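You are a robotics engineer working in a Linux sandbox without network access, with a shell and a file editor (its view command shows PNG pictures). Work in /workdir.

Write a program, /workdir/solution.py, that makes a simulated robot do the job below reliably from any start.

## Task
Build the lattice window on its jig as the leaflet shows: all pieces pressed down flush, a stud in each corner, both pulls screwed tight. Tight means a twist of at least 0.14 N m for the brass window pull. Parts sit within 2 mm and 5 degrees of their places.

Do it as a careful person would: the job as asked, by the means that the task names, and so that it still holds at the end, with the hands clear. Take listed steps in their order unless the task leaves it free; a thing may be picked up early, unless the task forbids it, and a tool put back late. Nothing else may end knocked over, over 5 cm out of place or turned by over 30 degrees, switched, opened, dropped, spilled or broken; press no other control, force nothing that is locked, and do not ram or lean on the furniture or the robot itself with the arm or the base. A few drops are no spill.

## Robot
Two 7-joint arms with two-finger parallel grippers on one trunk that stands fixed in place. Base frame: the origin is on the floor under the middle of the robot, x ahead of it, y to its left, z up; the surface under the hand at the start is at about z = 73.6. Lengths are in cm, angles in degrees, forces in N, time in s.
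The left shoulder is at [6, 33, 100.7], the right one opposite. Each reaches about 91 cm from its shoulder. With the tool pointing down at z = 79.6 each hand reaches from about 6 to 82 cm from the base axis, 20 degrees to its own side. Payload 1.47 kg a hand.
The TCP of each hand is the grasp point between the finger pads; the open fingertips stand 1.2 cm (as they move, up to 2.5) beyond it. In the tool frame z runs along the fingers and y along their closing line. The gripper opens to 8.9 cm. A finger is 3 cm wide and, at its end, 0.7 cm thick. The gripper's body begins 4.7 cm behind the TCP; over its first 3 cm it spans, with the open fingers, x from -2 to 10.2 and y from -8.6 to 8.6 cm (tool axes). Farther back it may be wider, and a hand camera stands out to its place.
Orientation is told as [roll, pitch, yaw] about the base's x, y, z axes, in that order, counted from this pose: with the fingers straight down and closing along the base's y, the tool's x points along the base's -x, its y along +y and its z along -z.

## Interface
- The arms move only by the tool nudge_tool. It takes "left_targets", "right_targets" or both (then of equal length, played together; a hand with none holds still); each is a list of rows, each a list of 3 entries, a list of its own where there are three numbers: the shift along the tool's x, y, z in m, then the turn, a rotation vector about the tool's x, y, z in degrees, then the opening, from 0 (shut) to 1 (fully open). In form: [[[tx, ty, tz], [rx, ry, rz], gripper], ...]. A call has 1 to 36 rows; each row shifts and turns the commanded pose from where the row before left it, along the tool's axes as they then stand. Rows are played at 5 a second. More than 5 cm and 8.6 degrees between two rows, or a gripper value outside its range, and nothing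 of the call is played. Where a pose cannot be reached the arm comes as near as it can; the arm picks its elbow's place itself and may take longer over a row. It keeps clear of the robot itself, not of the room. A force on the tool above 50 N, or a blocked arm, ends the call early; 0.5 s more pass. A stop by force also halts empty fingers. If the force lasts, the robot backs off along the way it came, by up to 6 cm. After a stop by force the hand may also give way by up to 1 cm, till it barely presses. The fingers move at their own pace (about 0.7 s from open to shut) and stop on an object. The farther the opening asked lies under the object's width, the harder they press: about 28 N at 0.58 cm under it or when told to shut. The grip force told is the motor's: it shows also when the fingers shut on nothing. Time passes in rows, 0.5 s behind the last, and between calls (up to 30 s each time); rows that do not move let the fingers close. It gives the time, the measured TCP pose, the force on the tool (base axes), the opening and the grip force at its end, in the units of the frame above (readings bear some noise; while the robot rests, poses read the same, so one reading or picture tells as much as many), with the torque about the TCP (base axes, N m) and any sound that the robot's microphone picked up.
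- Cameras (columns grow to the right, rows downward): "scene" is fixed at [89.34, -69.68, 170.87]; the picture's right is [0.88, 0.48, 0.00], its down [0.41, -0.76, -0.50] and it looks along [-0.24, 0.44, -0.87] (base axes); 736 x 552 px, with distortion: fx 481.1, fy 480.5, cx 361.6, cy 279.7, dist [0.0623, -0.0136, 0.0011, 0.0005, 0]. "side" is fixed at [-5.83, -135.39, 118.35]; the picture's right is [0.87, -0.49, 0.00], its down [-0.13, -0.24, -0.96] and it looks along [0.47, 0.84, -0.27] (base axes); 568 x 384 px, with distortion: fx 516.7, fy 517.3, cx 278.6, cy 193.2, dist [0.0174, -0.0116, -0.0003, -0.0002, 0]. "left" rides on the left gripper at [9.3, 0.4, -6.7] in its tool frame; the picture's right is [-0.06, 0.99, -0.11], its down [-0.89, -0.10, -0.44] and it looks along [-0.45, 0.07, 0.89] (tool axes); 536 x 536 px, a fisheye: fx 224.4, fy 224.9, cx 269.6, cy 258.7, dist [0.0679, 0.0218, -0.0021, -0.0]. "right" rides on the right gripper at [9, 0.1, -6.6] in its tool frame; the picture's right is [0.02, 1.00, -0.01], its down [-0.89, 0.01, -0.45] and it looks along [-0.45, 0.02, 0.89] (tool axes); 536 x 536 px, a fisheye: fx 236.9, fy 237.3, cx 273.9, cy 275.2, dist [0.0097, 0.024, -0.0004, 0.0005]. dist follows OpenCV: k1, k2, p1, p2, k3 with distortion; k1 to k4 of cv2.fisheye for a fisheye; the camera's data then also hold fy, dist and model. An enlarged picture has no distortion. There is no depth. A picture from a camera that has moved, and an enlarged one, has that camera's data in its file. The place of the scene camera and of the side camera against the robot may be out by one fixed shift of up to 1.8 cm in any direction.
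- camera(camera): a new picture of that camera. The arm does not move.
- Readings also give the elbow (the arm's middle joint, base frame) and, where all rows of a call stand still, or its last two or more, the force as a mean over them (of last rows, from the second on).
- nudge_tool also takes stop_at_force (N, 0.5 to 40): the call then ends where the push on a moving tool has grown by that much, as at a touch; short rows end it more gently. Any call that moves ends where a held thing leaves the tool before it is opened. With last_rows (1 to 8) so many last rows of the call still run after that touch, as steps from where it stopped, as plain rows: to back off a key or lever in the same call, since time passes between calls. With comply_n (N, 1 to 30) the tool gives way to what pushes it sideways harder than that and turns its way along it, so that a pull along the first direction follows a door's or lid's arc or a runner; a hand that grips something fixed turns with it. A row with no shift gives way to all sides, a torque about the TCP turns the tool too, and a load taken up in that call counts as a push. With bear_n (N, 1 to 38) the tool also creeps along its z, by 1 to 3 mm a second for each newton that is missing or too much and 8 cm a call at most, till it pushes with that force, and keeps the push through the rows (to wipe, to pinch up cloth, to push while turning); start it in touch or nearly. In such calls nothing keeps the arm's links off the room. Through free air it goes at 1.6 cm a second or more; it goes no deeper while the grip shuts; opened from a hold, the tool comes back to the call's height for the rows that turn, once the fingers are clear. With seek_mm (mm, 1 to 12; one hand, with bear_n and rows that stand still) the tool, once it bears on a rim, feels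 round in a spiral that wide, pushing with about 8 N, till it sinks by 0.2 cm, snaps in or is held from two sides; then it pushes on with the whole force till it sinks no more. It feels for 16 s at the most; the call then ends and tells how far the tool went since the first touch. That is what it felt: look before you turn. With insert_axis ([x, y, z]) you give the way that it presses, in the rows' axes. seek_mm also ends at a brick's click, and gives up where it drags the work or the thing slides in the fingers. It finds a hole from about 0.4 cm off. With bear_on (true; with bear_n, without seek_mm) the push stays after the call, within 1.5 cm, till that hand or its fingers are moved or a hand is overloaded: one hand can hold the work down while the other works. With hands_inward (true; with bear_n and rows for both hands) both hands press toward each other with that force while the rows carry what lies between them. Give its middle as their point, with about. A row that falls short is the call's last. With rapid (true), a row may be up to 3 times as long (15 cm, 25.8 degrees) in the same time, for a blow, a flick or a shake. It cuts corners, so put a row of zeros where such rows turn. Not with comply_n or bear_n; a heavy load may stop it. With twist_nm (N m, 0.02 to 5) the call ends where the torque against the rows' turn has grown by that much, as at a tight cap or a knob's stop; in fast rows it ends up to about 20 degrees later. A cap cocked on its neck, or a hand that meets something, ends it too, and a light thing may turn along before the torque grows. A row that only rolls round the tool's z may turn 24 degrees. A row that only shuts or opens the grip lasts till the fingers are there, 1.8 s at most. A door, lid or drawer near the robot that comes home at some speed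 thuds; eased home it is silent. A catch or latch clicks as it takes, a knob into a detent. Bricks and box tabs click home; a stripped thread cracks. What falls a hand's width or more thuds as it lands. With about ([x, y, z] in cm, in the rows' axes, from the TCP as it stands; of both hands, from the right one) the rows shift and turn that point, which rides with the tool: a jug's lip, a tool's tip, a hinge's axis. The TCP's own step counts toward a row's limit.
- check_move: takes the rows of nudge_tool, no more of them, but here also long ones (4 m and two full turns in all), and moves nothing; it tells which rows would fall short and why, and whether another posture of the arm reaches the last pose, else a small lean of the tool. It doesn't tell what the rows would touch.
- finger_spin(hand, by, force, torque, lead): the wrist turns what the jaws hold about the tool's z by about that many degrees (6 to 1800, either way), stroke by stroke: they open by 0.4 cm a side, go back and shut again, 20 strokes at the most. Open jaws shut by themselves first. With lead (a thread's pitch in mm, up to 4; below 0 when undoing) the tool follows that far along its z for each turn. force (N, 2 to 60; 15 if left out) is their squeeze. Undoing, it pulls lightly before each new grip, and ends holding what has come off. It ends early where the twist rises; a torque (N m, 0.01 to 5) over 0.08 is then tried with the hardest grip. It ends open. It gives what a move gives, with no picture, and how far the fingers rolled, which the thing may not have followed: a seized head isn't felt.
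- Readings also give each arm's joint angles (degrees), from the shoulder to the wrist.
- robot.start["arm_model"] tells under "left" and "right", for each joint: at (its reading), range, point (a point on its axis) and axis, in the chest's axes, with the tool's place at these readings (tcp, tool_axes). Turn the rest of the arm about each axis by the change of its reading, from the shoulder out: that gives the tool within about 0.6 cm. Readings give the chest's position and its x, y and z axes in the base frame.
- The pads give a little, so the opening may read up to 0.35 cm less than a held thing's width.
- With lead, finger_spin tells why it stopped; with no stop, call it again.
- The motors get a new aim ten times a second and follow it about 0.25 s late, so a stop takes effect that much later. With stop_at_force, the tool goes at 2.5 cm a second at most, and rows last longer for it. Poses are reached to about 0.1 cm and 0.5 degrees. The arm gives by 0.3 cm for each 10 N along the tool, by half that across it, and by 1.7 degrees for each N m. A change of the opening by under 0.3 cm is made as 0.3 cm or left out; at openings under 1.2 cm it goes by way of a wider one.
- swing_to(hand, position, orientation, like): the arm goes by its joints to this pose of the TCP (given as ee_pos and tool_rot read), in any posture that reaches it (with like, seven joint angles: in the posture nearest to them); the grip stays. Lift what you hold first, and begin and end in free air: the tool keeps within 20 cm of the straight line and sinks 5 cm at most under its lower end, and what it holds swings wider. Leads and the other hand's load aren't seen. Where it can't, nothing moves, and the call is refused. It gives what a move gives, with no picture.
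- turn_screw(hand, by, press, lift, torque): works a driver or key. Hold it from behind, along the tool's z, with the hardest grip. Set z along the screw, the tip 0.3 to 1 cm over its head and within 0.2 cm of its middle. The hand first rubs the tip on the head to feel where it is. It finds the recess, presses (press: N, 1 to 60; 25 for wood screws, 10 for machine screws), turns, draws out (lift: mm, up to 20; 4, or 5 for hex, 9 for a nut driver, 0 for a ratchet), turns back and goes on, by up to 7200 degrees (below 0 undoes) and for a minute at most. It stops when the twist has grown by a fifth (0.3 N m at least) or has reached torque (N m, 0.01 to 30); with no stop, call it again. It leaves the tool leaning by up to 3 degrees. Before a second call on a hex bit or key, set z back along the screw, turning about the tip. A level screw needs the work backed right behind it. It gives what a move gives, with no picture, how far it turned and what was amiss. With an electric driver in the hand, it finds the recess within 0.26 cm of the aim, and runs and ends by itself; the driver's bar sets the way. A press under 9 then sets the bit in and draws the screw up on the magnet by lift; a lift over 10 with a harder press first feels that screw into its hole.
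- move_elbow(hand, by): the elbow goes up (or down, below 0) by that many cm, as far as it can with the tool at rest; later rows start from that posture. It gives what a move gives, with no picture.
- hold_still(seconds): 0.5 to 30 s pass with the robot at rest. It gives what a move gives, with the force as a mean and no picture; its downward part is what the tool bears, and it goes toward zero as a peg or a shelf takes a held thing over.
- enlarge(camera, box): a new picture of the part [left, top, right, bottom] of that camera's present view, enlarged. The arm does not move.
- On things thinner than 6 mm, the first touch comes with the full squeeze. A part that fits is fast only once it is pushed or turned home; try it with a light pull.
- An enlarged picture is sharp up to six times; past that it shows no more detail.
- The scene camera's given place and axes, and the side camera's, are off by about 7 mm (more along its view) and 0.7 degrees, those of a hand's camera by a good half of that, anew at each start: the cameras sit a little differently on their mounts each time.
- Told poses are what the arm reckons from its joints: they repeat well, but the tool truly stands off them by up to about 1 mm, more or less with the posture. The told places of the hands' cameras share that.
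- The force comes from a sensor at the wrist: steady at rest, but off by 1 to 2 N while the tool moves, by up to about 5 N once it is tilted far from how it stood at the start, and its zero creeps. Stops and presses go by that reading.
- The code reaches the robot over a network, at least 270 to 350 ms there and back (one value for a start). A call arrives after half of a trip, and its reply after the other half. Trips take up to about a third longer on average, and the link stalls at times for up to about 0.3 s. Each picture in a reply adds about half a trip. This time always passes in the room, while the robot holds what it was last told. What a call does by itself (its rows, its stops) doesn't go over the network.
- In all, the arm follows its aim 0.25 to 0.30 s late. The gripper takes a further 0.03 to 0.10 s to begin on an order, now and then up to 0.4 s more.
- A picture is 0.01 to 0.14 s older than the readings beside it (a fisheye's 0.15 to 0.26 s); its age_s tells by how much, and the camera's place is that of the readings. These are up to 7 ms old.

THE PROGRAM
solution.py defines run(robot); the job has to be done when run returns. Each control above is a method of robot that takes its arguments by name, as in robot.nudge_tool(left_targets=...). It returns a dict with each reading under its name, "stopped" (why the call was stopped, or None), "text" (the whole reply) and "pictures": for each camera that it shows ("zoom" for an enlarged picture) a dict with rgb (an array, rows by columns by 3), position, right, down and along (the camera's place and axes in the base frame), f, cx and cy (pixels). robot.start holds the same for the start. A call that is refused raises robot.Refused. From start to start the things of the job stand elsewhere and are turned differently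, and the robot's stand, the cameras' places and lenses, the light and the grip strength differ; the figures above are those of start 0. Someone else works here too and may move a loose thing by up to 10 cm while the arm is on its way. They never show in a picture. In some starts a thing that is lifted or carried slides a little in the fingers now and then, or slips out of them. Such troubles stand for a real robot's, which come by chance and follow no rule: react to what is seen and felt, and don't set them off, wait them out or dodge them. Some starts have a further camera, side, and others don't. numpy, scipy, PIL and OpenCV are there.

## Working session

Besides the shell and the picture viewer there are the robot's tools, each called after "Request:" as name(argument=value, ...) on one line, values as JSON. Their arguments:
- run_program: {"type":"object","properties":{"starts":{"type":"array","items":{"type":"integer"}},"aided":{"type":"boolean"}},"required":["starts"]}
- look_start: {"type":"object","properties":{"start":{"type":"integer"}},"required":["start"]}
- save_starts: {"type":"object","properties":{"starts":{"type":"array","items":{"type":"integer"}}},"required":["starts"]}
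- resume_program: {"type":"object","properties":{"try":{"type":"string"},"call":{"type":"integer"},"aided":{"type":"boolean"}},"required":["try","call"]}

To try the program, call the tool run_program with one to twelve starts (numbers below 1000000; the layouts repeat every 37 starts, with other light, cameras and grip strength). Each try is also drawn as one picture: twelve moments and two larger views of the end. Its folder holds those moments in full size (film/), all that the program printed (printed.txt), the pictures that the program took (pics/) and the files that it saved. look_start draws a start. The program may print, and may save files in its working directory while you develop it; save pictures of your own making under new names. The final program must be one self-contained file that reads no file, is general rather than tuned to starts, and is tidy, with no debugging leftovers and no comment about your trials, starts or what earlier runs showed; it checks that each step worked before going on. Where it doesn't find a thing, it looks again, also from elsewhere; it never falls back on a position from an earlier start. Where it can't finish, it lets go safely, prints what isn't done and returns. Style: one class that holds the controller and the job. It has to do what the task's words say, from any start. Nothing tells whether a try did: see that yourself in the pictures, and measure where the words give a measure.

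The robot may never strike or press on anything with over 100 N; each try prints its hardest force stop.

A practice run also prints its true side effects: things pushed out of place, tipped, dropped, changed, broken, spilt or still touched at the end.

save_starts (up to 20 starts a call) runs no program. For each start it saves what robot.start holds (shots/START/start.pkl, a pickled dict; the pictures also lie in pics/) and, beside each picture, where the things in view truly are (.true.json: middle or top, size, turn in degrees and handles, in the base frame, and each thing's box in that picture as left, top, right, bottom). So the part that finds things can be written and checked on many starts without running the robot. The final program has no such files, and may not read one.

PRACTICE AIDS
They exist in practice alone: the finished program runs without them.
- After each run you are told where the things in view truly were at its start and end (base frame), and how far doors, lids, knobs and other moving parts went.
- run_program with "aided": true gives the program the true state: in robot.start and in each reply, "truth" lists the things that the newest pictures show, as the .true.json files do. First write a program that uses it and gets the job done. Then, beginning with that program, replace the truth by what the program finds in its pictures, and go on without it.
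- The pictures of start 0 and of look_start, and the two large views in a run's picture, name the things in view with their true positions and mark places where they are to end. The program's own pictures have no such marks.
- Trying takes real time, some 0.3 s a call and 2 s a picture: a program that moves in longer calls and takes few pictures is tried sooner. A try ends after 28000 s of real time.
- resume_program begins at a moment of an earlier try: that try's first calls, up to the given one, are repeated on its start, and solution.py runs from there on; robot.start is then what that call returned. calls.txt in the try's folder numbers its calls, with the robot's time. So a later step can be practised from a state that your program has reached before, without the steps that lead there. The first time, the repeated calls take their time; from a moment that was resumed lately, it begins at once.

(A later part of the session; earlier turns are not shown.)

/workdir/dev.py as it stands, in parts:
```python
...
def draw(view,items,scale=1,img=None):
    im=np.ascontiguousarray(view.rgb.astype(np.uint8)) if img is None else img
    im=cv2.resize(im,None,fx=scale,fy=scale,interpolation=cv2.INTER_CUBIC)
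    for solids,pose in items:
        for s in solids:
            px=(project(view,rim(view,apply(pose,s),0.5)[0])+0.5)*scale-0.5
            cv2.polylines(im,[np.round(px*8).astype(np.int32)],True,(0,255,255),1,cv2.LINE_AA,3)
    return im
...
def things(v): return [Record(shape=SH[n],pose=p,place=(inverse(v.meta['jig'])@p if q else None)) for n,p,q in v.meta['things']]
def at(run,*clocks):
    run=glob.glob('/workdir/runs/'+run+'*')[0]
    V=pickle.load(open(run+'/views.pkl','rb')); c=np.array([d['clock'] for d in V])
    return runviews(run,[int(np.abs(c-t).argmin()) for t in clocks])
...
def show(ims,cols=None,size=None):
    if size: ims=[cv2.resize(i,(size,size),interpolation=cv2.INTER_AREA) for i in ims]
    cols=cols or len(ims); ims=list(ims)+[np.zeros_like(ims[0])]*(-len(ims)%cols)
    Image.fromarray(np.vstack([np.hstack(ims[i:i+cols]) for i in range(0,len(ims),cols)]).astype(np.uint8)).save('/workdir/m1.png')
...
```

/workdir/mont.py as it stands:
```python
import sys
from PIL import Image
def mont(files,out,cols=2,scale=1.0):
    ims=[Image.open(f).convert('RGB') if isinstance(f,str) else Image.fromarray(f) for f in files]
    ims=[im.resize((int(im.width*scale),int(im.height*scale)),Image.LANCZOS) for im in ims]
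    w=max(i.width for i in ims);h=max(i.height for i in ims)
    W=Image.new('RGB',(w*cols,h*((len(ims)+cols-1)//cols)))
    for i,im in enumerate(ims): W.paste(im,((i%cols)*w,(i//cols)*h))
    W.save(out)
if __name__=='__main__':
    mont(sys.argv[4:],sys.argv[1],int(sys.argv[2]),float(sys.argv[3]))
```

```bash
cd /workdir && cat src/g_pieces.py
```

```text
    # ------------------------------------------------------------ planning

    def obstacles(self, *ignored):
        things = [thing for thing in self.things if all(thing is not other for other in ignored)]
        return np.array(jig_prisms(self.jig) + [part for thing in things for part in prisms_of(thing)])

    def others(self, thing):
        return [other for other in self.things if other is not thing]

    def loose(self, shape):
        return [thing for thing in self.things if thing.shape is shape and thing.place is None]

    def free(self, shape):
        """The places that still wait for a shape."""
        return [place for kind, places in STEPS if kind is shape for place in places
                if all(thing.place is not place for thing in self.things)]

    def missing(self, shape):
        return (1 if shape is RACK else len(self.free(shape))) - len(self.loose(shape))

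    def on_jig(self, thing):
        points = apply(inverse(self.jig) @ thing.pose, np.vstack(thing.shape.solids))
        return ((np.abs(points[:, :2]) < [12.2, 16.2]).all(1) & (points[:, 2] > 0)).mean() > 0.25

    def perched(self, thing):
        """Whether a piece lies on something other than the table."""
        return apply(thing.pose, HEIGHT / 2 * Z)[2] > self.table + 1.5

    def strain(self, hand, pose):
        """A cost that grows near the limits of the arm, and is infinite beyond them."""
        stretch = self.stretch(hand, pose)
        if stretch > 64.0:
            return np.inf
        shoulder = apply(inverse(pose), self.shoulder(hand))
        twist, bend = abs(heading(-shoulder)), np.degrees(np.arccos(-shoulder[2] / norm(shoulder)))
        if twist > 150 or bend < 25:
            return np.inf
        if self.leaflet is not None:
            x, y, z = apply(inverse(self.leaflet) @ pose, hand_points(4.0)).T
            if ((0.85 * x - 0.53 * z > -1.0) & (np.abs(y) < 23.5) & (z < 30)).any():
                return np.inf
        return 0.25 * max(0, stretch - 61.5) ** 2 + 0.03 * max(0, twist - 110) + 0.15 * max(0, 38 - bend)

    def best_opening(self, pose, width, obstacles, spares=(1.6, 1.1, 0.7, 0.45)):
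        """The opening that leaves the fingers the most play at a grasp, and that play."""
        options = []
        for spare in spares:
            opening = round(width + spare, 2)
            points = apply(pose, hand_points(opening))
            floor = points[:, 2].min() - self.table + 0.15
            options.append((min(gap_to(obstacles, points), spare / 2, floor, 0.5), opening))
            if options[-1][0] >= min(spare / 2, 0.5):
                break
        return max(options)[::-1]

    def whim(self):
        """A random cost that makes the robot try other ways after setbacks."""
        return self.chance.uniform(0, max(self.setbacks - 1, 0))

    def piece_grasps(self, thing):
        """The ways in which either hand can take a piece as it lies."""
        shape, obstacles, grasps = thing.shape, self.obstacles(thing), []
        quarters = quarters_of(thing.pose)
        lying = inverse(rolled(shape, np.eye(4), quarters))
        width, height = (HEIGHT, shape.width) if quarters % 2 else (shape.width, HEIGHT)
        depths = (1.35, 0.95, 0.65) if shape.length > 25 else (1.05, 0.65)
        for along, yaw, pitch in itertools.product(shape.teeth, (0, 180), (0, 10, 19, 28)):
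            pose = thing.pose @ lying @ bar_grasp(along, yaw, pitch, 1.0, height)
            strains = {hand: self.strain(hand, pose) for hand in HANDS}
            for depth in depths if min(strains.values()) < np.inf else ():
                hold = lying @ bar_grasp(along, yaw, pitch, depth, height)
                opening, play = self.best_opening(thing.pose @ hold, width, obstacles)
                cost = (0.12 * abs(along) + 0.04 * pitch + 2.5 * (depths[0] - depth)
                        + 40 * max(0, 0.45 - play) ** 2 + self.whim()
                        + 0.06 * max(0, self.end_view("right", shape, hold) - 15) * (shape.length < 25))
                grasps += [Record(hand=hand, hold=hold, width=width, opening=opening, cost=cost + strain, note=(along, yaw, pitch, depth, round(play, 2)))
                           for hand, strain in strains.items() if play > 0.04 and strain < np.inf]
                if play >= 0.45:
                    break
        grasps.sort(key=lambda grasp: grasp.cost)
        return self.relays(shape, grasps, quarters) if quarters else grasps

    def relays(self, shape, grasps, quarters):
        """The ways to take a rolled piece the right way up, in the air, from the hand that lifts it."""
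        relays = []
        for first, yaw, along, pitch in itertools.product(grasps, (0, 180), shape.teeth, (0, 19)):
            hand = "left" if first.hand == "right" else "right"
            lean = -HANDS[hand] * (90 if quarters == 2 else 45)
            meeting = (shift(50, 0, self.table + 19) @ turn(lean * X) @ turn(yaw * Z)
                       @ shift(-(along + first.hold[0, 3]) / 2, 0, 0))
            hold, giver = bar_grasp(along, 180 - yaw, pitch, 1.05), meeting @ first.hold
            apart = (giver - meeting @ hold)[0, 3]
            if 8 < abs(apart) < 19 and giver[0, 0] > 0 and giver[1, 2] * HANDS[hand] > 0:
                cost = first.cost + 0.12 * abs(along) + 0.04 * pitch
                relays.append(Record(hand=hand, hold=hold, width=shape.width, cost=cost,
                                     first=first, meeting=meeting))
        return sorted(relays, key=lambda relay: relay.cost)

    def piece_plan(self, shape, grasps, place):
        """The best of the grasps to set a piece into a place, tipped if the place is far off."""
        best = Record(cost=np.inf)
        for grasp in grasps:
            if grasp.cost >= best.cost:
                break
            for end in (place, place @ turn(180 * Z)):
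                for lean in (0, 7, 13, 19, 25, 30) if shape.length > 25 else (0,):
                    target = tipped(shape, end, lean * np.sign(end[0, 1]))
                    pose = self.jig @ target @ grasp.hold
                    cost = grasp.cost + 0.13 * lean + self.strain(grasp.hand, raised(pose, 1))
                    if cost < best.cost:
                        best = Record(cost=cost, grasp=grasp, place=place, target=target, lean=lean)
        return best

    def next_piece(self, shape):
        """Shares the free places out among the loose pieces, and gives the easiest move.

        A piece that lies on something comes first. One that no hand can both lift
        and place is laid on top of the lattice, for the other hand to fetch.
        """
        things, places = self.loose(shape), self.free(shape)
        grasps = [self.piece_grasps(thing) for thing in things]
        plans = [[self.piece_plan(shape, ways, place) for place in places] for ways in grasps]
        costs = np.array([[min(plan.cost, 30) + 0.0005 * norm(thing.pose - self.jig @ place) ** 2
                           - 40 * self.perched(thing) + 100 * (not ways)
                           for plan, place in zip(row, places)]
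                          for row, thing, ways in zip(plans, things, grasps)])
        row, column = min(zip(*linear_sum_assignment(costs)), key=lambda pair: costs[pair])
        plan = plans[row][column]
        if plan.cost > 12 and shape.length < 25 and not self.on_jig(things[row]):
            stage = min((shift(0, y, HEIGHT) for y in LONG_TEETH[1:-1]),
                        key=lambda stage: abs((self.jig @ stage)[1, 3]))
            detour = self.piece_plan(shape, grasps[row], stage)
            if detour.cost + 8 < plan.cost:
                plan, detour.place = detour, None
        return things[row], plan

    # ------------------------------------------------------------ the wooden pieces

    def sight_loose(self, hand, thing):
        """Looks at a thing from just above it; gives its pose, or None if it isn't there."""
        shape, others = thing.shape, self.others(thing)
        if shape.turned:
            view = self.look(hand, head_of(thing), 90)
            pose, score = track_turned(view, shape, thing.pose, others, (X, Y))
        else:
            pose, score = fit_wooden([self.look(hand)], shape, thing.pose, others)
        log("  seen", (pose - thing.pose)[:3, 3], turn_of(inverse(thing.pose) @ pose), score) if score < 0.85 or norm((pose - thing.pose)[:3, 3]) > 0.2 or shape.turned else None
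        return pose if score > 0.6 else None

    def end_view(self, hand, shape, hold):
        """How far off the vertical a hand's camera sees the nearer end of a held piece."""
        camera = (hold @ self.mount[hand])[:3, 3]
        return min(angle_between(camera - [end * shape.length / 2, 0, HEIGHT], Z) for end in (1, -1))

    def take(self, thing, grasp):
        """Comes down on a thing with two looks on the way, grips it and lifts it."""
        hand = grasp.hand
        log("take", thing.shape.name, hand, grasp.note, grasp.opening)
        self.use(hand)
        self.opening[hand] = grasp.opening
        stopped = self.travel(hand, backed(thing.pose @ grasp.hold, 6.5))
        seen = None if stopped else self.sight_loose(hand, thing)
        if seen is None:
            return False
        thing.pose, pose = seen, seen @ grasp.hold
        if self.settle(hand, backed(pose, 2.2)) or self.sight_loose(hand, thing) is None:
            return False
        stopped = self.line(hand, pose, 0.4, rest=1, stop_at_force=5)
        held = False
        if not stopped or norm((self.tool(hand) - pose)[:3, 3]) < 0.25:
            held = abs(self.grip(hand, 0.0) - grasp.width + 0.1) < 0.35
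            if not held:
                self.grip(hand, max(self.reading[hand + "_width"] + 0.5, grasp.opening))
        log("  closed", (stopped or "")[:60], self.reading[hand + "_width"], (self.tool(hand) - pose)[:3, 3])
        lifts = [backed(self.aim[hand], rise) for rise in (0.3, 0.8, 1.5, 2.5, 3.7, 5)]
        return not self.play(hand, lifts) and held

    def hand_over(self, thing, relay):
        """Passes a held piece to the other hand, which so holds it the right way up."""
        giver, hand, shape = relay.first.hand, relay.hand, thing.shape
        hold = self.sight_held_piece(giver, self.look(giver), thing, relay.first.hold)
        goal = relay.meeting @ relay.hold
        self.opening[hand] = shape.width + 2.5
        if (self.travel(giver, relay.meeting @ hold, clearance=17)
                or self.travel(hand, goal @ shift(0, 0, -9), clearance=17)
                or self.line(hand, goal, 0.5, rest=1, stop_at_force=8)
                or abs(self.grip(hand, 0.0) - shape.width) > 0.4):
            giver, hand = hand, giver
        log("  handed", hand, self.reading["stopped"], [self.reading[h + k] for h in HANDS for k in ("_width", "_contact_force")])
        self.grip(giver, 5.0)
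        self.line(giver, self.aim[giver] @ shift(0, 0, -9))
        self.active = giver
        self.use(hand)
        return hand == relay.hand

    def add_piece(self, shape):
        """Moves one loose piece of a shape on towards its place; tells whether that worked."""
        thing, plan = self.next_piece(shape)
        if plan.cost == np.inf:
            return False
        log("plan", shape.name, plan.cost, plan.target[:3, 3], plan.lean)
        if quarters_of(thing.pose):
            held = self.take(thing, plan.grasp.first) and self.hand_over(thing, plan.grasp)
        else:
            held = self.take(thing, plan.grasp)
        if not held or not self.set_piece(thing, plan):
            return False
        if thing.place is not None and not self.press_piece(thing):
            thing.place = None
            return False
        return True

    def holds(self, hand, shape):
        return abs(self.reading[hand + "_width"] - shape.width + 0.1) < 0.4

    def sight_jig(self, view, hidden):
        """The jig's pose as this view shows it, from its guides and the pieces already on it."""
        built = [thing for thing in self.things if thing.place is not None]
        loose = [thing for thing in self.things if thing.place is None or thing.shape.turned]
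        hidden = hidden | grown(covered(view, loose) | covered(view, loose, "dark"), 3)
        sights = [(view, GUIDES, hidden | grown(covered(view, built), 2))]
        solids = [apply(thing.place, solid) for thing in built if not thing.shape.turned
                  for solid in thing.shape.solids]
        if solids:
            sights.append((view, Record(solids=solids, material="warm", spacing=0.4), hidden))
        jig, share = fit_outlines(sights, self.jig, [0.2, 0.2, 0.02, 0.1, 0.1, 0.3], (0.35, 0.2, 0.12))
        log("  jig seen", (jig - self.jig)[:3, 3], turn_of(inverse(self.jig) @ jig), share)
        return jig if share > 0.45 else self.jig

    def sight_held_piece(self, hand, view, thing, hold):
        """How the hand truly holds a piece, which may have slid or swung in the fingers."""
        shape = thing.shape
        sights = [(view, shape, grown(covered(view, self.others(thing)), 1))]
        guess = view.tool @ inverse(hold)
        pose, share = fit_outlines(sights, guess, [0.3, 0, 0, 0, 0, 0.5], (0.6, 0.3, 0.15))
        log("  in hand", (hold @ inverse(view.tool) @ pose)[:3, 3], turn_of(hold @ inverse(view.tool) @ pose), share)
        if share > 0.8:
            slid = abs((inverse(guess) @ pose)[0, 3])
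            return inverse(pose) @ view.tool if slid > 0.012 * self.end_view(hand, shape, hold) else hold
        for slide, swing in itertools.product((0, -1, 1), (0, -5, 5, -11, 11)):
            guess = view.tool @ shift(slide, 0, 2) @ turn(swing * Y) @ shift(0, 0, -2) @ inverse(hold)
            fit = fit_outlines(sights, guess, [0.6, 0.05, 0.3, 0.5, 4, 0.5], (0.6, 0.4, 0.25, 0.12))
            pose, share = max((pose, share), fit, key=lambda fit: fit[1])
        log("  SLID", (hold @ inverse(view.tool) @ pose)[:3, 3], turn_of(hold @ inverse(view.tool) @ pose), share)
        return inverse(pose) @ view.tool if share > 0.8 else hold

    def set_piece(self, thing, plan):
        """Carries a held piece over its place, lines it up by sight, lowers it and lets go."""
        hand, hold, shape = plan.grasp.hand, plan.grasp.hold, thing.shape
        hover = 1.6 if shape.length > 25 else 2.4
        self.travel(hand, raised(self.jig @ plan.target @ hold, hover + 2), step=3.0)
        for attempt in range(3):
            if not self.holds(hand, shape):
                return False
            view = self.look(hand)
            hold = self.sight_held_piece(hand, view, thing, plan.grasp.hold)
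            thing.pose = view.tool @ inverse(hold)
            stray = self.chance.uniform(-0.1, 0.1, 2) * (attempt + self.setbacks > 1)
            goal = self.sight_jig(view, ~view.clear) @ shift(*stray, 0) @ plan.target @ hold
            self.settle(hand, raised(goal, hover))
            self.line(hand, raised(goal, -0.1), 0.25, stop_at_force=8)
            left = self.tool(hand)[2, 3] - goal[2, 3]
            log("  lowered", "left", left, (self.tool(hand) - goal)[:2, 3], self.reading[hand + "_contact_force"], self.reading.get("sound"))
            if left < hover - 1 or attempt == 2:
                break
            self.line(hand, raised(goal, hover + 1), 1.0, rest=2)
        held = self.holds(hand, shape)
        self.release(hand, shape.width + (1.5 if plan.lean else 0.9))
        if held:
            thing.place, thing.pose = plan.place, self.jig @ plan.target
            self.place_jig(self.jig)
        return held

    def release(self, hand, opening, rise=3.0):
        self.grip(hand, opening)
        self.line(hand, backed(self.aim[hand], rise), 0.8)

    def press(self, thing, point):
        """Presses shut fingertips on a point of a built-in part; gives how proud of it they stop."""
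        point, options = apply(thing.place, point), []
        obstacles = np.array([part for part in self.obstacles(thing)
                              if part[7] > self.jig[2, 3] + point[2] + 0.1] + jig_prisms(self.jig))
        for hand, yaw, pitch in itertools.product(HANDS, range(0, 360, 30), (0, 10, 20, 30, 38)):
            pose = tool_pose(point, yaw, pitch) @ shift(1.4 if pitch else 0, 0, -tip_depth(0))
            strain = self.strain(hand, self.jig @ pose)
            if strain < np.inf and gap_to(obstacles, apply(self.jig @ pose, hand_points(0.0))) > 0.4:
                swing = norm(turn_of(inverse(self.aim[hand]) @ self.jig @ pose))
                options.append((strain + 0.04 * pitch + 0.01 * swing + 2 * (hand != self.active), hand, pose))
        if not options:
            return np.nan
        _, hand, pose = min(options, key=lambda option: option[0])
        self.use(hand)
        pose = self.jig @ pose
        self.opening[hand] = 0.0
        self.travel(hand, raised(pose, 1.8))
        for force in (14, 38):
            self.line(hand, raised(pose, -1.7), 0.35, stop_at_force=force)
            proud = apply(self.tool(hand), hand_points(0.0))[:, 2].min() - apply(self.jig, point)[2]
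            log("  press", hand, point, "pitch", angle_between(pose[:3, 2], -Z), "proud", proud, self.reading[hand + "_contact_force"], self.reading.get("sound")) if abs(proud) > 0.07 or thing.shape.turned else None
            if proud < 0.08:
                break
        self.line(hand, raised(self.aim[hand], 2), 1.0)
        return proud

    def press_piece(self, thing):
        """Presses a piece down near both ends; tells whether it is flush there."""
        ends = [[sign * (thing.shape.length / 2 - 3.5), 0, HEIGHT] for sign in (1, -1)]
        return any(not (np.abs([self.press(thing, end) for end in ends]) > FLUSH).any() for _ in range(2))
```

```bash
cd /workdir && cat src/h_small.py src/i_job.py; cat dev.py ed.py pr.sh sm.sh
```

```text
    # ------------------------------------------------------------ the studs and pulls

    def turned_grasps(self, thing):
        """The ways in which either hand can take a stud or pull by its head, as it lies."""
        shape, obstacles, grasps = thing.shape, self.obstacles(thing), []
        for spin, pitch in itertools.product(range(0, 360, 15), range(-180, 180, 5)):
            frame = thing.pose @ tool_pose(shape.head * Z, spin, pitch)
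            lean = angle_between(frame[:3, 2], -Z)
            if lean > 63 or abs(frame[2, 1]) > 0.25:
                continue
            strains = {hand: self.strain(hand, frame @ shift(0, 0, -2)) for hand in HANDS}
            for side, depth in shape.grips if min(strains.values()) < np.inf else ():
                hold = tool_pose(shape.head * Z, 0, pitch) @ shift(-side, 0, depth - 2.5)
                pose = thing.pose @ turn(spin * Z) @ hold
                opening, play = self.best_opening(pose, shape.width + 0.1, obstacles)
                cost = (0.03 * lean + 6 * abs(frame[2, 1]) + 0.8 * abs(side) + 3 * max(0, 0.6 - depth)
                        + 40 * max(0, 0.45 - play) ** 2 + self.whim())
                grasps += [Record(hand=hand, hold=turn(spin * Z) @ hold, plain_hold=hold, width=shape.width,
                                  opening=opening, cost=cost + strain + self.swing_cost(hand, pose), note=(spin, pitch, side, depth, round(play, 2)))
                           for hand, strain in strains.items() if play > 0.04 and strain < np.inf]
        best = {}
        for grasp in sorted(grasps, key=lambda grasp: grasp.cost):
            best.setdefault((grasp.hand, grasp.plain_hold.tobytes()), grasp)
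        return list(best.values())

    def swing_cost(self, hand, pose):
        """A small cost for turning the camera away from pointing outwards."""
        return 0.004 * abs(heading(-apply(inverse(pose), self.shoulder(hand))))

    def turned_plan(self, thing, grasps, targets):
        """The best grasp and target for a stud or pull; the fingers may stop it short of a seat."""
        shape, obstacles, best = thing.shape, self.obstacles(thing), Record(cost=np.inf)
        for grasp, target in itertools.product(grasps, targets):
            if grasp.cost + target.cost >= best.cost:
                continue
            pose = target.pose @ grasp.plain_hold
            fingers = apply(pose, box((-1.5, 1.5), (0,), (2.5,)))
            short = max(0, target.surface + 0.17 - fingers[:, 2].min())
            lean = angle_between(pose[:3, 2], -Z)
            if short > target.leeway or lean > 60:
                continue
            for spin in target.spins:
                seat = raised(target.pose @ turn(spin * Z), short)
                pose = seat @ grasp.plain_hold
                cost = (grasp.cost + target.cost + 0.03 * lean + 2 * short
                        + self.strain(grasp.hand, pose) + self.swing_cost(grasp.hand, pose))
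                if cost < best.cost:
                    opening, play = self.best_opening(raised(pose, 0.2), shape.width + 0.1, obstacles)
                    cost += 40 * max(0, 0.35 - play) ** 2 + self.whim()
                    if cost < best.cost and play > 0.2:
                        best = Record(cost=cost, grasp=grasp, target=target, seat=seat, short=short,
                                      opening=opening)
        return best

    def window_holes(self, shape):
        return [hole(shape, self.jig @ place, 0, place) for place in self.free(shape)]

    def rack_holes(self, thing):
        """The rack's empty holes; none for a thing that is in one already."""
        tops = [apply(rack.pose, top) for rack in self.loose(RACK) for top in RACK_HOLES]
        if any(norm(apply(thing.pose, thing.shape.pin * Z) - top) < 0.7 for top in tops):
            return []
        heads = [head_of(other) for other in self.others(thing) if other.shape.turned]
        return [hole(thing.shape, shift(*top - thing.shape.pin * Z), 5 + 0.04 * abs(top[1]))
                for top in tops if all(norm(head - top - Z) > 2.3 for head in heads)]

    def beds(self, thing):
        """Free spots to lay a stud or pull on its side, such that a leaning hand can take it up."""
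        shape, obstacles, spots = thing.shape, self.obstacles(thing), []
        leaning = tool_pose(shape.head * Z, 0, -35) @ shift(0.9, 0, -2.4)
        for x, y in itertools.product(range(-9, 4, 3), range(-42, 43, 3)):
            spot = apply(self.jig, [x, y, 0 if abs(y) < 17 else -BOARD])
            if gap_to(obstacles, spot + lathe((0, 0.3), (1.5, 0.3), (3, 0.3))) > 0.25:
                for yaw in range(0, 360, 30):
                    pose = axis_pose(shape, spot + 1.3 * Z, turn(yaw * Z)[:3, 0]) @ leaning
                    cost = min(self.strain(hand, pose) + 3 * self.swing_cost(hand, pose) for hand in HANDS)
                    if cost < 4 and gap_to(obstacles, apply(pose, hand_points(4.0))) > 0.5:
                        spots.append((cost + 0.04 * abs(y) + self.whim(), yaw, *spot))
        beds = []
        for (cost, yaw, *spot), tilt in itertools.product(sorted(spots)[:40], (90, 106)):
            pose = turn(yaw * Z) @ turn(tilt * Y) @ shift(0, 0, -shape.head)
            pose = shift(*spot) @ raised(pose, -apply(pose, np.vstack(shape.solids))[:, 2].min())
            beds.append(Record(pose=pose, place=None, surface=spot[2], leeway=0.55, spins=(0, 180),
                               cost=12 + cost + 0.02 * tilt, mouth=None))
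        return beds

    def next_move(self, thing, goals):
        """A move into one of the goals, else to the rack, else onto its side for a better grasp."""
        grasps = self.turned_grasps(thing)
        plan = self.turned_plan(thing, grasps, goals + self.rack_holes(thing))
        if plan.cost > 16 and grasps:
            plan = min(plan, self.turned_plan(thing, grasps, self.beds(thing)), key=lambda plan: plan.cost)
        return plan

    def sight_hole(self, view, mouth, hidden):
        """Where a view shows the mouth of a hole that is expected at a point; None if nowhere."""
        pose, share = max((fit_outlines([(view, disc, hidden)], shift(*mouth), [0.4, 0.4, 0, 0, 0, 0],
                                        (0.6, 0.4, 0.2, 0.1)) for disc in MOUTHS), key=lambda fit: fit[1])
        log("  hole", pose[:3, 3] - mouth, share, "view", view.index)
        return pose[:3, 3] if share > 0.6 else None

    def sight_held_turned(self, view, thing, hold):
        """How the hand truly holds a stud or pull, if it has plainly slid in the fingers."""
        guess = view.tool @ inverse(hold)
        pose, share = fit_outlines([(view, thing.shape, None)], guess, [0.4, 0.03, 0.1, 0.5, 6, 0],
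                                   (0.6, 0.4, 0.25, 0.12))
        log("  in hand", (inverse(guess) @ pose)[:3, 3], turn_of(inverse(guess) @ pose), share)
        return inverse(pose) @ view.tool if share > 0.7 and norm((pose - guess)[:3, 3]) > 0.25 else hold

    def skirt(self, hand, goal):
        """Carries a small part round the window, whose cells it could not be fetched out of."""
        start, end = apply(inverse(self.jig), [self.aim[hand][:3, 3], goal[:3, 3]])[:, :2]
        corners = [np.array([-14.5, side * 18.5]) for side in (1, -1)]
        beside = np.array([end[0], np.sign(end[1]) * 18.5])
        routes = [[*way, *last] for count in range(3) for way in itertools.permutations(corners, count)
                  for last in ([], [beside])]

        def length(route):
            legs = list(zip([start] + route, route + [end]))
            crossed = sum((np.abs(np.linspace(a, b, 40)) < [9, 12.5]).all(1).any() for a, b in legs)
            return sum(norm(b - a) + 1 for a, b in legs) + 100 * crossed

        for point in min(routes, key=length):
            via = shift(*self.jig[:3, :2] @ (point - end)) @ goal
            via[2, 3] = self.table + 9
            if self.stretch(hand, via) < 64:
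                self.travel(hand, via, step=3.0)

    def set_turned(self, thing, plan):
        """Carries a held stud or pull to its target, lowers it and lets go."""
        hand, hold, shape, target = plan.grasp.hand, plan.grasp.plain_hold, thing.shape, plan.target
        seat, depth = plan.seat, shape.pin - plan.short
        if target.place is not None:
            self.skirt(hand, seat @ hold)
        self.travel(hand, raised(seat @ hold, depth + 2.2), step=3.0)
        if not self.holds(hand, shape):
            return False
        if target.mouth is not None:
            view = self.look(hand, target.mouth + 1.5 * Z, 80)
            hold = self.sight_held_turned(view, thing, hold)
            hidden = grown(silhouette(view, shape.solids, view.tool @ inverse(hold)), 4)
            mouth = self.sight_hole(view, target.mouth, hidden)
            if mouth is not None:
                seat = shift(*mouth - target.mouth) @ seat
            elif target.place is None:
                self.put_back(hand, thing.pose @ plan.grasp.hold, plan.grasp.opening)
                return False
        goal = seat @ hold
        self.settle(hand, raised(goal, depth + 0.5))
        self.line(hand, goal, 0.2, rest=1, stop_at_force=4)
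        log("  lowered", (self.tool(hand) - goal)[:3, 3], "of", depth, self.reading[hand + "_contact_force"])
        if target.mouth is not None and (self.tool(hand) - goal)[2, 3] > depth - 0.3:
            self.play(hand, [self.aim[hand]] * 2, bear_n=8, seek_mm=5, insert_axis=(-goal[2, :3]).tolist())
            self.aim[hand] = self.tool(hand)
            log("  SOUGHT", (self.tool(hand) - goal)[:3, 3], self.reading["stopped"])
        held = self.holds(hand, shape)
        self.release(hand, plan.opening)
        thing.pose = raised(seat, -plan.short)
        return held

    def put_back(self, hand, pose, opening):
        """Sets what a hand holds down where it came from."""
        self.travel(hand, raised(pose, 2.5))
        self.line(hand, pose, 0.2, stop_at_force=4)
        self.release(hand, opening)

    def move_turned(self, thing, plan):
        """Carries out a move of a stud or pull; tells whether it worked."""
        log("move", thing.shape.name, plan.cost, "from", head_of(thing), thing.pose[:3, 2], "to", plan.seat[:3, 3], plan.seat[:3, 2], plan.short, plan.opening)
        done = self.take(thing, plan.grasp) and self.set_turned(thing, plan)
        if done and plan.target.place is None:
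            done = self.inspect(thing)
        elif done:
            thing.place = plan.target.place
            done = self.screw(thing) if thing.shape is PULL else self.press_stud(thing)
        if not done:
            self.things = self.others(thing)
        return done

    def press_stud(self, thing):
        return abs(self.press(thing, STUD.height * Z) + 0.1) < FLUSH

    def add_turned(self, shape):
        """Moves one loose stud or pull on towards a hole in the window."""
        moves = [(thing, self.next_move(thing, self.window_holes(shape))) for thing in self.loose(shape)]
        thing, plan = min(moves, key=lambda move: move[1].cost)
        return plan.cost < np.inf and self.move_turned(thing, plan)

    def clearing_move(self):
        """A move of a stud or pull that stands on the jig or touches a loose piece, if there is one."""
        pieces = [part for shape, _ in STEPS[:4] for piece in self.loose(shape) for part in prisms_of(piece)]
        for thing in self.loose(PULL) + self.loose(STUD) if pieces else ():
            touching = gap_to(np.array(pieces), apply(thing.pose, np.vstack(thing.shape.solids))) < 0.2
            if self.on_jig(thing) or touching and abs(thing.pose[2, 2]) > 0.3:
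                plan = self.next_move(thing, [])
                if plan.cost < (np.inf if self.on_jig(thing) else 22):
                    return thing, plan
        return None

    # ------------------------------------------------------------ screwing a pull in

    def strokes(self, thing):
        """The hand that screws a pull in, its pose at the start of a stroke and the stroke's angle."""
        options = []
        for hand, pitch, span, first in itertools.product(HANDS, (0, 10, 18, 26), (180, 90, 45), range(0, 360, 10)):
            hold = tool_pose((PULL.head + 0.15) * Z, 0, pitch) @ shift(0, 0, -1.8)
            poses = [shift(*thing.pose[:3, 3]) @ turn(angle * Z) @ hold
                     for angle in np.linspace(first, first - span, 7)]
            cost = max(self.strain(hand, pose) for pose in poses)
            options.append((cost + 0.05 * pitch + 60 / span + (hand != self.active), hand, poses[0], span))
        return min(options, key=lambda option: option[0])[1:]

    def twist(self, hand, point):
        """The torque (N m) on a hand about the upright through a point."""
        lever = (self.tool(hand)[:3, 3] - point) / 100
        return self.reading[hand + "_wrist_torque"][2] + np.cross(lever, self.reading[hand + "_contact_force"])[2]

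    def screw(self, thing):
        """Turns a pull in, stroke by stroke and slowly once it binds; tells whether it is tight."""
        hand, start, span = self.strokes(thing)
        axis = thing.pose[:3, 3].copy()
        log("screw", hand, angle_between(start[:3, 2], -Z), span)

        def turned_by(angle):
            return shift(*axis) @ turn(-angle * Z) @ shift(*-axis) @ start

        self.use(hand)
        self.opening[hand] = 3.7
        if self.travel(hand, raised(start, 2.5)) or self.line(hand, start, 0.4, rest=2, stop_at_force=6):
            return False
        angle = total = twist = 0.0
        while twist < TIGHT and total < 6 * 360:
            idle = self.twist(hand, axis)
            if abs(self.grip(hand, 0.0) - PULL.width) > 0.3:
                break
            while twist < TIGHT and angle < span:
                if twist < 0.06:
                    sweep_on = [turned_by(at) for at in np.linspace(angle, span, int(span - angle) // 5 + 2)[1:]]
                    bound = self.play(hand, sweep_on, twist_nm=0.08)
                    angle = norm(turn_of(inverse(start) @ self.tool(hand))) if bound else span
                    if not bound:
                        break
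                angle += 2
                self.play(hand, [turned_by(angle)] * 3)
                twist = self.twist(hand, axis) - idle
            self.grip(hand, 3.7)
            back = 45 * (angle // 45) * (twist < TIGHT)
            self.play(hand, [turned_by(angle - at) for at in np.arange(0, back + 1, 7.5)])
            angle, total = angle - back, total + back
        log("  screwed", total + angle, twist)
        self.release(hand, 3.7)
        if twist >= TIGHT:
            self.press(thing, PULL.height * Z)
        return twist >= TIGHT

    # ------------------------------------------------------------ the whole job

    def let_go(self):
        """Lowers whatever a hand still holds until it rests on something, and opens."""
        for hand in HANDS:
            if self.opening[hand] == 0 and self.reading[hand + "_width"] > 0.4:
                drop = self.table + 2.5 - self.aim[hand][2, 3]
                self.line(hand, raised(self.aim[hand], drop), 0.4, stop_at_force=4)
                self.release(hand, self.reading[hand + "_width"] + 1.2)

    def advance(self, shape):
        """Makes one move towards building in a part of a shape; tells whether it worked."""
        move = self.clearing_move()
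        if move:
            return self.move_turned(*move)
        if not self.loose(shape):
            return False
        return self.add_turned(shape) if shape.turned else self.add_piece(shape)

    def build_in(self, shape):
        """Fills one place; after a move that fails it looks at everything again."""
        waiting, self.setbacks = len(self.free(shape)), 0
        for _ in range(24):
            if self.advance(shape):
                if len(self.free(shape)) < waiting:
                    return True
            elif self.setbacks < 9:
                self.setbacks += 1
                log("SETBACK", self.setbacks, (self.reading["stopped"] or "")[:80])
                self.let_go()
                self.survey()
            else:
                break
        return False

    def build(self):
        """Goes through the leaflet's steps in their order, as far as they can be done."""
        for hand in HANDS:
            self.park(hand)
        if not self.locate_jig():
            print("The jig was not found.")
            return
        self.survey()
        for shape, places in STEPS:
            if not all(self.build_in(shape) for _ in places):
                return

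    def finish(self):
        """Lets go, takes the hands clear and reports."""
        self.let_go()
        for hand in HANDS:
            self.park(hand)
            self.grip(hand, FULL_OPENING)
        left = [f"{len(self.free(shape))} x {shape.name}" for shape, _ in STEPS if self.free(shape)]
        print("Not built in: " + ", ".join(left) + "." if left else "The window is built.")


def run(robot):
    builder = WindowBuilder(robot)
    try:
        builder.build()
    except robot.Refused as refusal:
        print("A move was refused:", refusal)
    builder.finish()
import glob, json, os
from PIL import Image
open('/tmp/all_src.py','w').write(''.join(open(f).read() for f in sorted(glob.glob('/workdir/src/*.py')))); exec(compile(open('/tmp/all_src.py').read(),'/tmp/all_src.py','exec'))
from mont import mont
np.set_printoptions(precision=2,suppress=True,linewidth=160)
def loadpic(path):
    p=json.load(open(path.replace('.png','.json'))); p['rgb']=np.array(Image.open(path).convert('RGB')); return p
def draw(view,items,scale=1,img=None):
    im=np.ascontiguousarray(view.rgb.astype(np.uint8)) if img is None else img
    im=cv2.resize(im,None,fx=scale,fy=scale,interpolation=cv2.INTER_CUBIC)
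    for solids,pose in items:
        for s in solids:
            px=(project(view,rim(view,apply(pose,s),0.5)[0])+0.5)*scale-0.5
            cv2.polylines(im,[np.round(px*8).astype(np.int32)],True,(0,255,255),1,cv2.LINE_AA,3)
    return im
import pickle
def runviews(run,idx=None):
    V=pickle.load(open(run+'/views.pkl','rb'))
    fs=[f for f in sorted(glob.glob(run+'/pics/*.png'),key=lambda f:int(os.path.basename(f).split('_')[0])) if not os.path.basename(f).startswith('000')][-len(V):]
    out=[]
    for i in (range(len(V)) if idx is None else idx):
        d=V[i]; v=make_view(loadpic(fs[i])); assert abs(v.lens['cx']-d['cx'])<1e-6
        v.pose=d['pose']; v.tool=d['tool']; v.clear=np.unpackbits(d['clear'])[:v.clear.size].reshape(v.clear.shape)>0; v.meta=d; v.file=fs[i]; v.index=i; out.append(v)
    return out
def log(*a): print(*[round(x,2) if isinstance(x,float) else x for x in a])
def truth(start):
    seen={}
    for f in glob.glob(f'/workdir/shots/{start}/pics/*.true.json'):
        for th in json.load(open(f))['things']: seen[(th['name'],tuple(th['centre']))]=th
    return list(seen.values())
SH={s.name:s for s in [RACK]+[s for s,_ in STEPS]}
def things(v): return [Record(shape=SH[n],pose=p,place=(inverse(v.meta['jig'])@p if q else None)) for n,p,q in v.meta['things']]
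def at(run,*clocks):
    run=glob.glob('/workdir/runs/'+run+'*')[0]
    V=pickle.load(open(run+'/views.pkl','rb')); c=np.array([d['clock'] for d in V])
    return runviews(run,[int(np.abs(c-t).argmin()) for t in clocks])
def idx(run,*ii): return runviews(glob.glob('/workdir/runs/'+run+'*')[0],ii)
def show(ims,cols=None,size=None):
    if size: ims=[cv2.resize(i,(size,size),interpolation=cv2.INTER_AREA) for i in ims]
    cols=cols or len(ims); ims=list(ims)+[np.zeros_like(ims[0])]*(-len(ims)%cols)
    Image.fromarray(np.vstack([np.hstack(ims[i:i+cols]) for i in range(0,len(ims),cols)]).astype(np.uint8)).save('/workdir/m1.png')
def crop(v,point,cm,items=(),size=260,img=None):
    c=project(v,point); h=cm*v.lens['f']/norm(point-v.pose[:3,3]); k=size/2/h
    M=np.array([[k,0,size/2-k*c[0]],[0,k,size/2-k*c[1]]])
    im=cv2.warpAffine(np.clip(v.rgb if img is None else img,0,255).astype(np.uint8),M,(size,size),flags=cv2.INTER_CUBIC)
    for solids,pose in items:
        for s in solids:
            px=project(v,rim(v,apply(pose,s),0.5)[0])*k+M[:,2]
            cv2.polylines(im,[np.round(px*8).astype(np.int32)],True,(0,255,255),1,cv2.LINE_AA,3)
    return im
def sub(f,*pairs):
    p='/workdir/src/'+f; s=open(p).read()
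    for a,b in zip(pairs[::2],pairs[1::2]):
        assert s.count(a)==1,(s.count(a),a)
        s=s.replace(a,b)
    open(p,'w').write(s)
def func(f,name,new):
    """replace a whole def (top level or method) by new text"""
    import re
    p='/workdir/src/'+f; s=open(p).read()
    m=re.search(r'^( *)def '+name+r'\(',s,re.M); ind=len(m.group(1))
    e=re.compile(r'\n+(?=^ {0,%d}\S)|\n*\Z'%ind,re.M).search(s,m.end())
    open(p,'w').write(s[:m.start()]+(new.strip('\n')+s[e.start():] if new else s[e.end():]))
#!/bin/bash
# pr.sh run [grep-pattern] [width]
grep -v '^[ _.]*$' /workdir/runs/$1*/printed.txt -h | grep -E "${2:-.}" | cut -c1-${3:-200}
#!/bin/bash
# summary of anomalies
for d in /workdir/runs/$1*; do echo "== $(basename $d)"; grep -v '^[ .]*$' $d/printed.txt | awk '/SETBACK/{print prev} /SETBACK|STOP|SLID|SOUGHT|screwed|built|missing \[\(|handed|Error/{print; next} /lowered left/{if ($4>0.8) print} /press/{for(i=1;i<NF;i++) if($i=="proud" && ($(i+1)>0.12||$(i+1)<-0.22)) print} {prev=$0}' | cut -c1-${2:-110} | head -${3:-30}; done
```

```bash
cd /workdir && ls runs | tail -8 && ./pr.sh 016_start2 . 170 | awk '/short lattice/{f=1} f' | head -60
```

```text
011_start18
012_start18
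013_start18
014_start18
015_start18
016_start1
016_start13
016_start2
[497] plan short lattice bar 0.28 [0.  8.8 0. ] 0
[497] take short lattice bar left (-2.3, 0, 0, 1.05, 0.5) 2.8
[508]   closed  1.19 [-0.08  0.01 -0.06]
[514]   in hand [0.11 0.   0.  ] [-0.   -0.    0.18] 1.0
[514]   jig seen [0.05 0.02 0.02] [ 0.06  0.02 -0.02] 0.8
[522]   lowered left 0.76 [-0.05  0.02] [-0.3, -0.4, -0.4] None
[538] plan short lattice bar 0.28 [0.  4.4 0. ] 0
[538] take short lattice bar right (2.3, 180, 0, 1.05, 0.5) 2.8
[556]   closed  1.19 [-0.01  0.01 -0.05]
[562]   in hand [0. 0. 0.] [-0.   0.  -0.2] 1.0
[562]   jig seen [0.02 0.01 0.03] [-0.02 -0.03 -0.04] 0.71
[571]   lowered left 0.01 [-0.    0.01] [1.4, -0.1, 1.1] None
[586] plan short lattice bar 0.28 [ 0.  -4.4  0. ] 0
[586] take short lattice bar right (2.3, 180, 0, 1.05, 0.5) 2.8
[601]   closed  1.19 [-0.   -0.03 -0.02]
[608]   in hand [-0.06  0.    0.  ] [-0.    0.   -0.26] 0.97
[608]   jig seen [ 0.05  0.04 -0.01] [-0.08 -0.04 -0.02] 0.71
[618]   lowered left 1.57 [-0.  0.] [0.7, -0.3, -0.7] None
[620]   in hand [-0.07 -0.    0.  ] [ 0.   -0.   -0.27] 0.75
[620]   SLID [-0.04 -0.01  0.02] [ 0.03 -1.31 -0.28] 1.0
[620]   jig seen [ 0.04  0.08 -0.01] [-0.08 -0.05 -0.01] 0.7
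[626]   lowered left 0.92 [ 0.   -0.03] [0.2, -1.1, 0.1] None
[642] plan short lattice bar 0.28 [0. 0. 0.] 0
[642] take short lattice bar right (-2.3, 0, 0, 1.05, 0.5) 2.8
[656]   closed  1.19 [-0.01 -0.02 -0.03]
[662]   in hand [ 0.06 -0.    0.  ] [ 0.   -0.   -0.25] 1.0
[662]   jig seen [0.04 0.04 0.  ] [-0.09 -0.06 -0.01] 0.69
[668]   lowered left 1.51 [-0.01  0.01] [0.6, -0.4, -0.6] None
[670]   in hand [0.08 0.   0.  ] [-0.    0.   -0.27] 0.78
[670]   SLID [0.04 0.01 0.05] [-0.04  1.51 -0.29] 1.0
[670]   jig seen [ 0.02  0.05 -0.  ] [-0.08 -0.04 -0.02] 0.68
[675]   lowered left 1.69 [0.07 0.  ] [0.3, -0.7, -0.1] None
[677]   in hand [0.08 0.   0.  ] [-0.    0.   -0.24] 0.78
[677]   SLID [0.04 0.01 0.04] [-0.03  1.71 -0.29] 1.0
[677]   jig seen [ 0.04  0.07 -0.01] [-0.09 -0.03 -0.02] 0.67
[684]   lowered left 1.75 [-0.01  0.05] [0.0, -0.7, 0.0] None
[692]   press right [7.5 0.  1.8] pitch 10.0 proud 0.68 [1.2, 2.0, 1.5] None
[694]   press right [7.5 0.  1.8] pitch 10.0 proud 0.53 [-10.9, -3.6, 28.8] None
[700]   press right [-7.5  0.   1.8] pitch 0.0 proud 0.68 [0.1, -2.0, 1.5] None
[703]   press right [-7.5  0.   1.8] pitch 0.0 proud 0.69 [1.6, -2.1, 2.3] None
[709]   press right [7.5 0.  1.8] pitch 10.0 proud 0.67 [0.6, -0.9, 1.2] None
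[711]   press right [7.5 0.  1.8] pitch 10.0 proud 0.58 [-11.2, -7.3, 28.7] None
[718]   press right [-7.5  0.   1.8] pitch 0.0 proud 0.7 [0.8, -0.8, 1.3] None
[720]   press right [-7.5  0.   1.8] pitch 0.0 proud 0.69 [0.4, -1.9, 1.1] None
[721] SETBACK 1 
[752]   wood short lattice bar [62.26 -0.31 74.77] 2.16 [0.95 0.94 0.77 0.81]
[752] survey missing [] views 71
[752] plan short lattice bar 4.4 [0. 0. 0.] 0
[752] take short lattice bar right (2.3, 180, 19, 0.65, 0.21) 1.65
[766]   seen [ 0.04 -0.15 -0.03] [0.   0.   0.51] 0.38
[766] SETBACK 2 
[799]   wood short lattice bar [96.02 13.87 73.05] -4.64 [0.39]
[799]   wood short lattice bar [87.65 14.69 73.41] -4.82 [0.08 0.06 0.06 0.08]
[799]   wood short lattice bar [93.4  14.42 76.55] 174.74 [0.28 0.29 0.31 0.31]
[799]   wood short lattice bar [62.24 -0.21 74.79] 2.15 [0.96 0.84 0.88 0.83]
[799] survey missing [] views 82
[799] plan short lattice bar 5.64 [0. 0. 0.] 0
[799] take short lattice bar right (2.3, 180, 10, 0.65, 0.14) 1.9
[812]   seen [ 0.06 -0.08 -0.03] [0.   0.   0.38] 0.26
[812] SETBACK 3 
```

```bash
cd /workdir && cat > t5.py <<'E'
from dev import *
vs=at('016_start2',662,677,766)
ims=[]
for v in vs:
    T=things(v)
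    ims.append(draw(v,[],2)[150:950,150:950])
show(ims,3)
E
python3 t5.py; grep -n "" runs/016_start2/calls.txt | awk -F'[ :]+' '1' | sed -n 1,3p; grep -E " 6(6|7|8)[0-9]\.[0-9]" runs/016_start2/calls.txt | cut -c1-260 | head -30
```

```text
1:1 0.2 s camera
2:2 0.7 s camera
3:3 6.7 s nudge_tool
353 662.4 s nudge_tool
354 662.7 s camera
355 664.3 s nudge_tool
356 665.7 s nudge_tool
357 667.9 s nudge_tool
358 669.6 s nudge_tool
359 669.9 s camera
360 671.5 s nudge_tool
361 672.9 s nudge_tool
362 675.0 s nudge_tool
363 676.6 s nudge_tool
364 676.9 s camera
365 678.6 s nudge_tool
366 680.0 s nudge_tool
367 681.0 s nudge_tool
368 682.5 s nudge_tool
369 684.4 s nudge_tool
370 685.9 s nudge_tool
371 687.5 s nudge_tool
372 689.4 s nudge_tool
```

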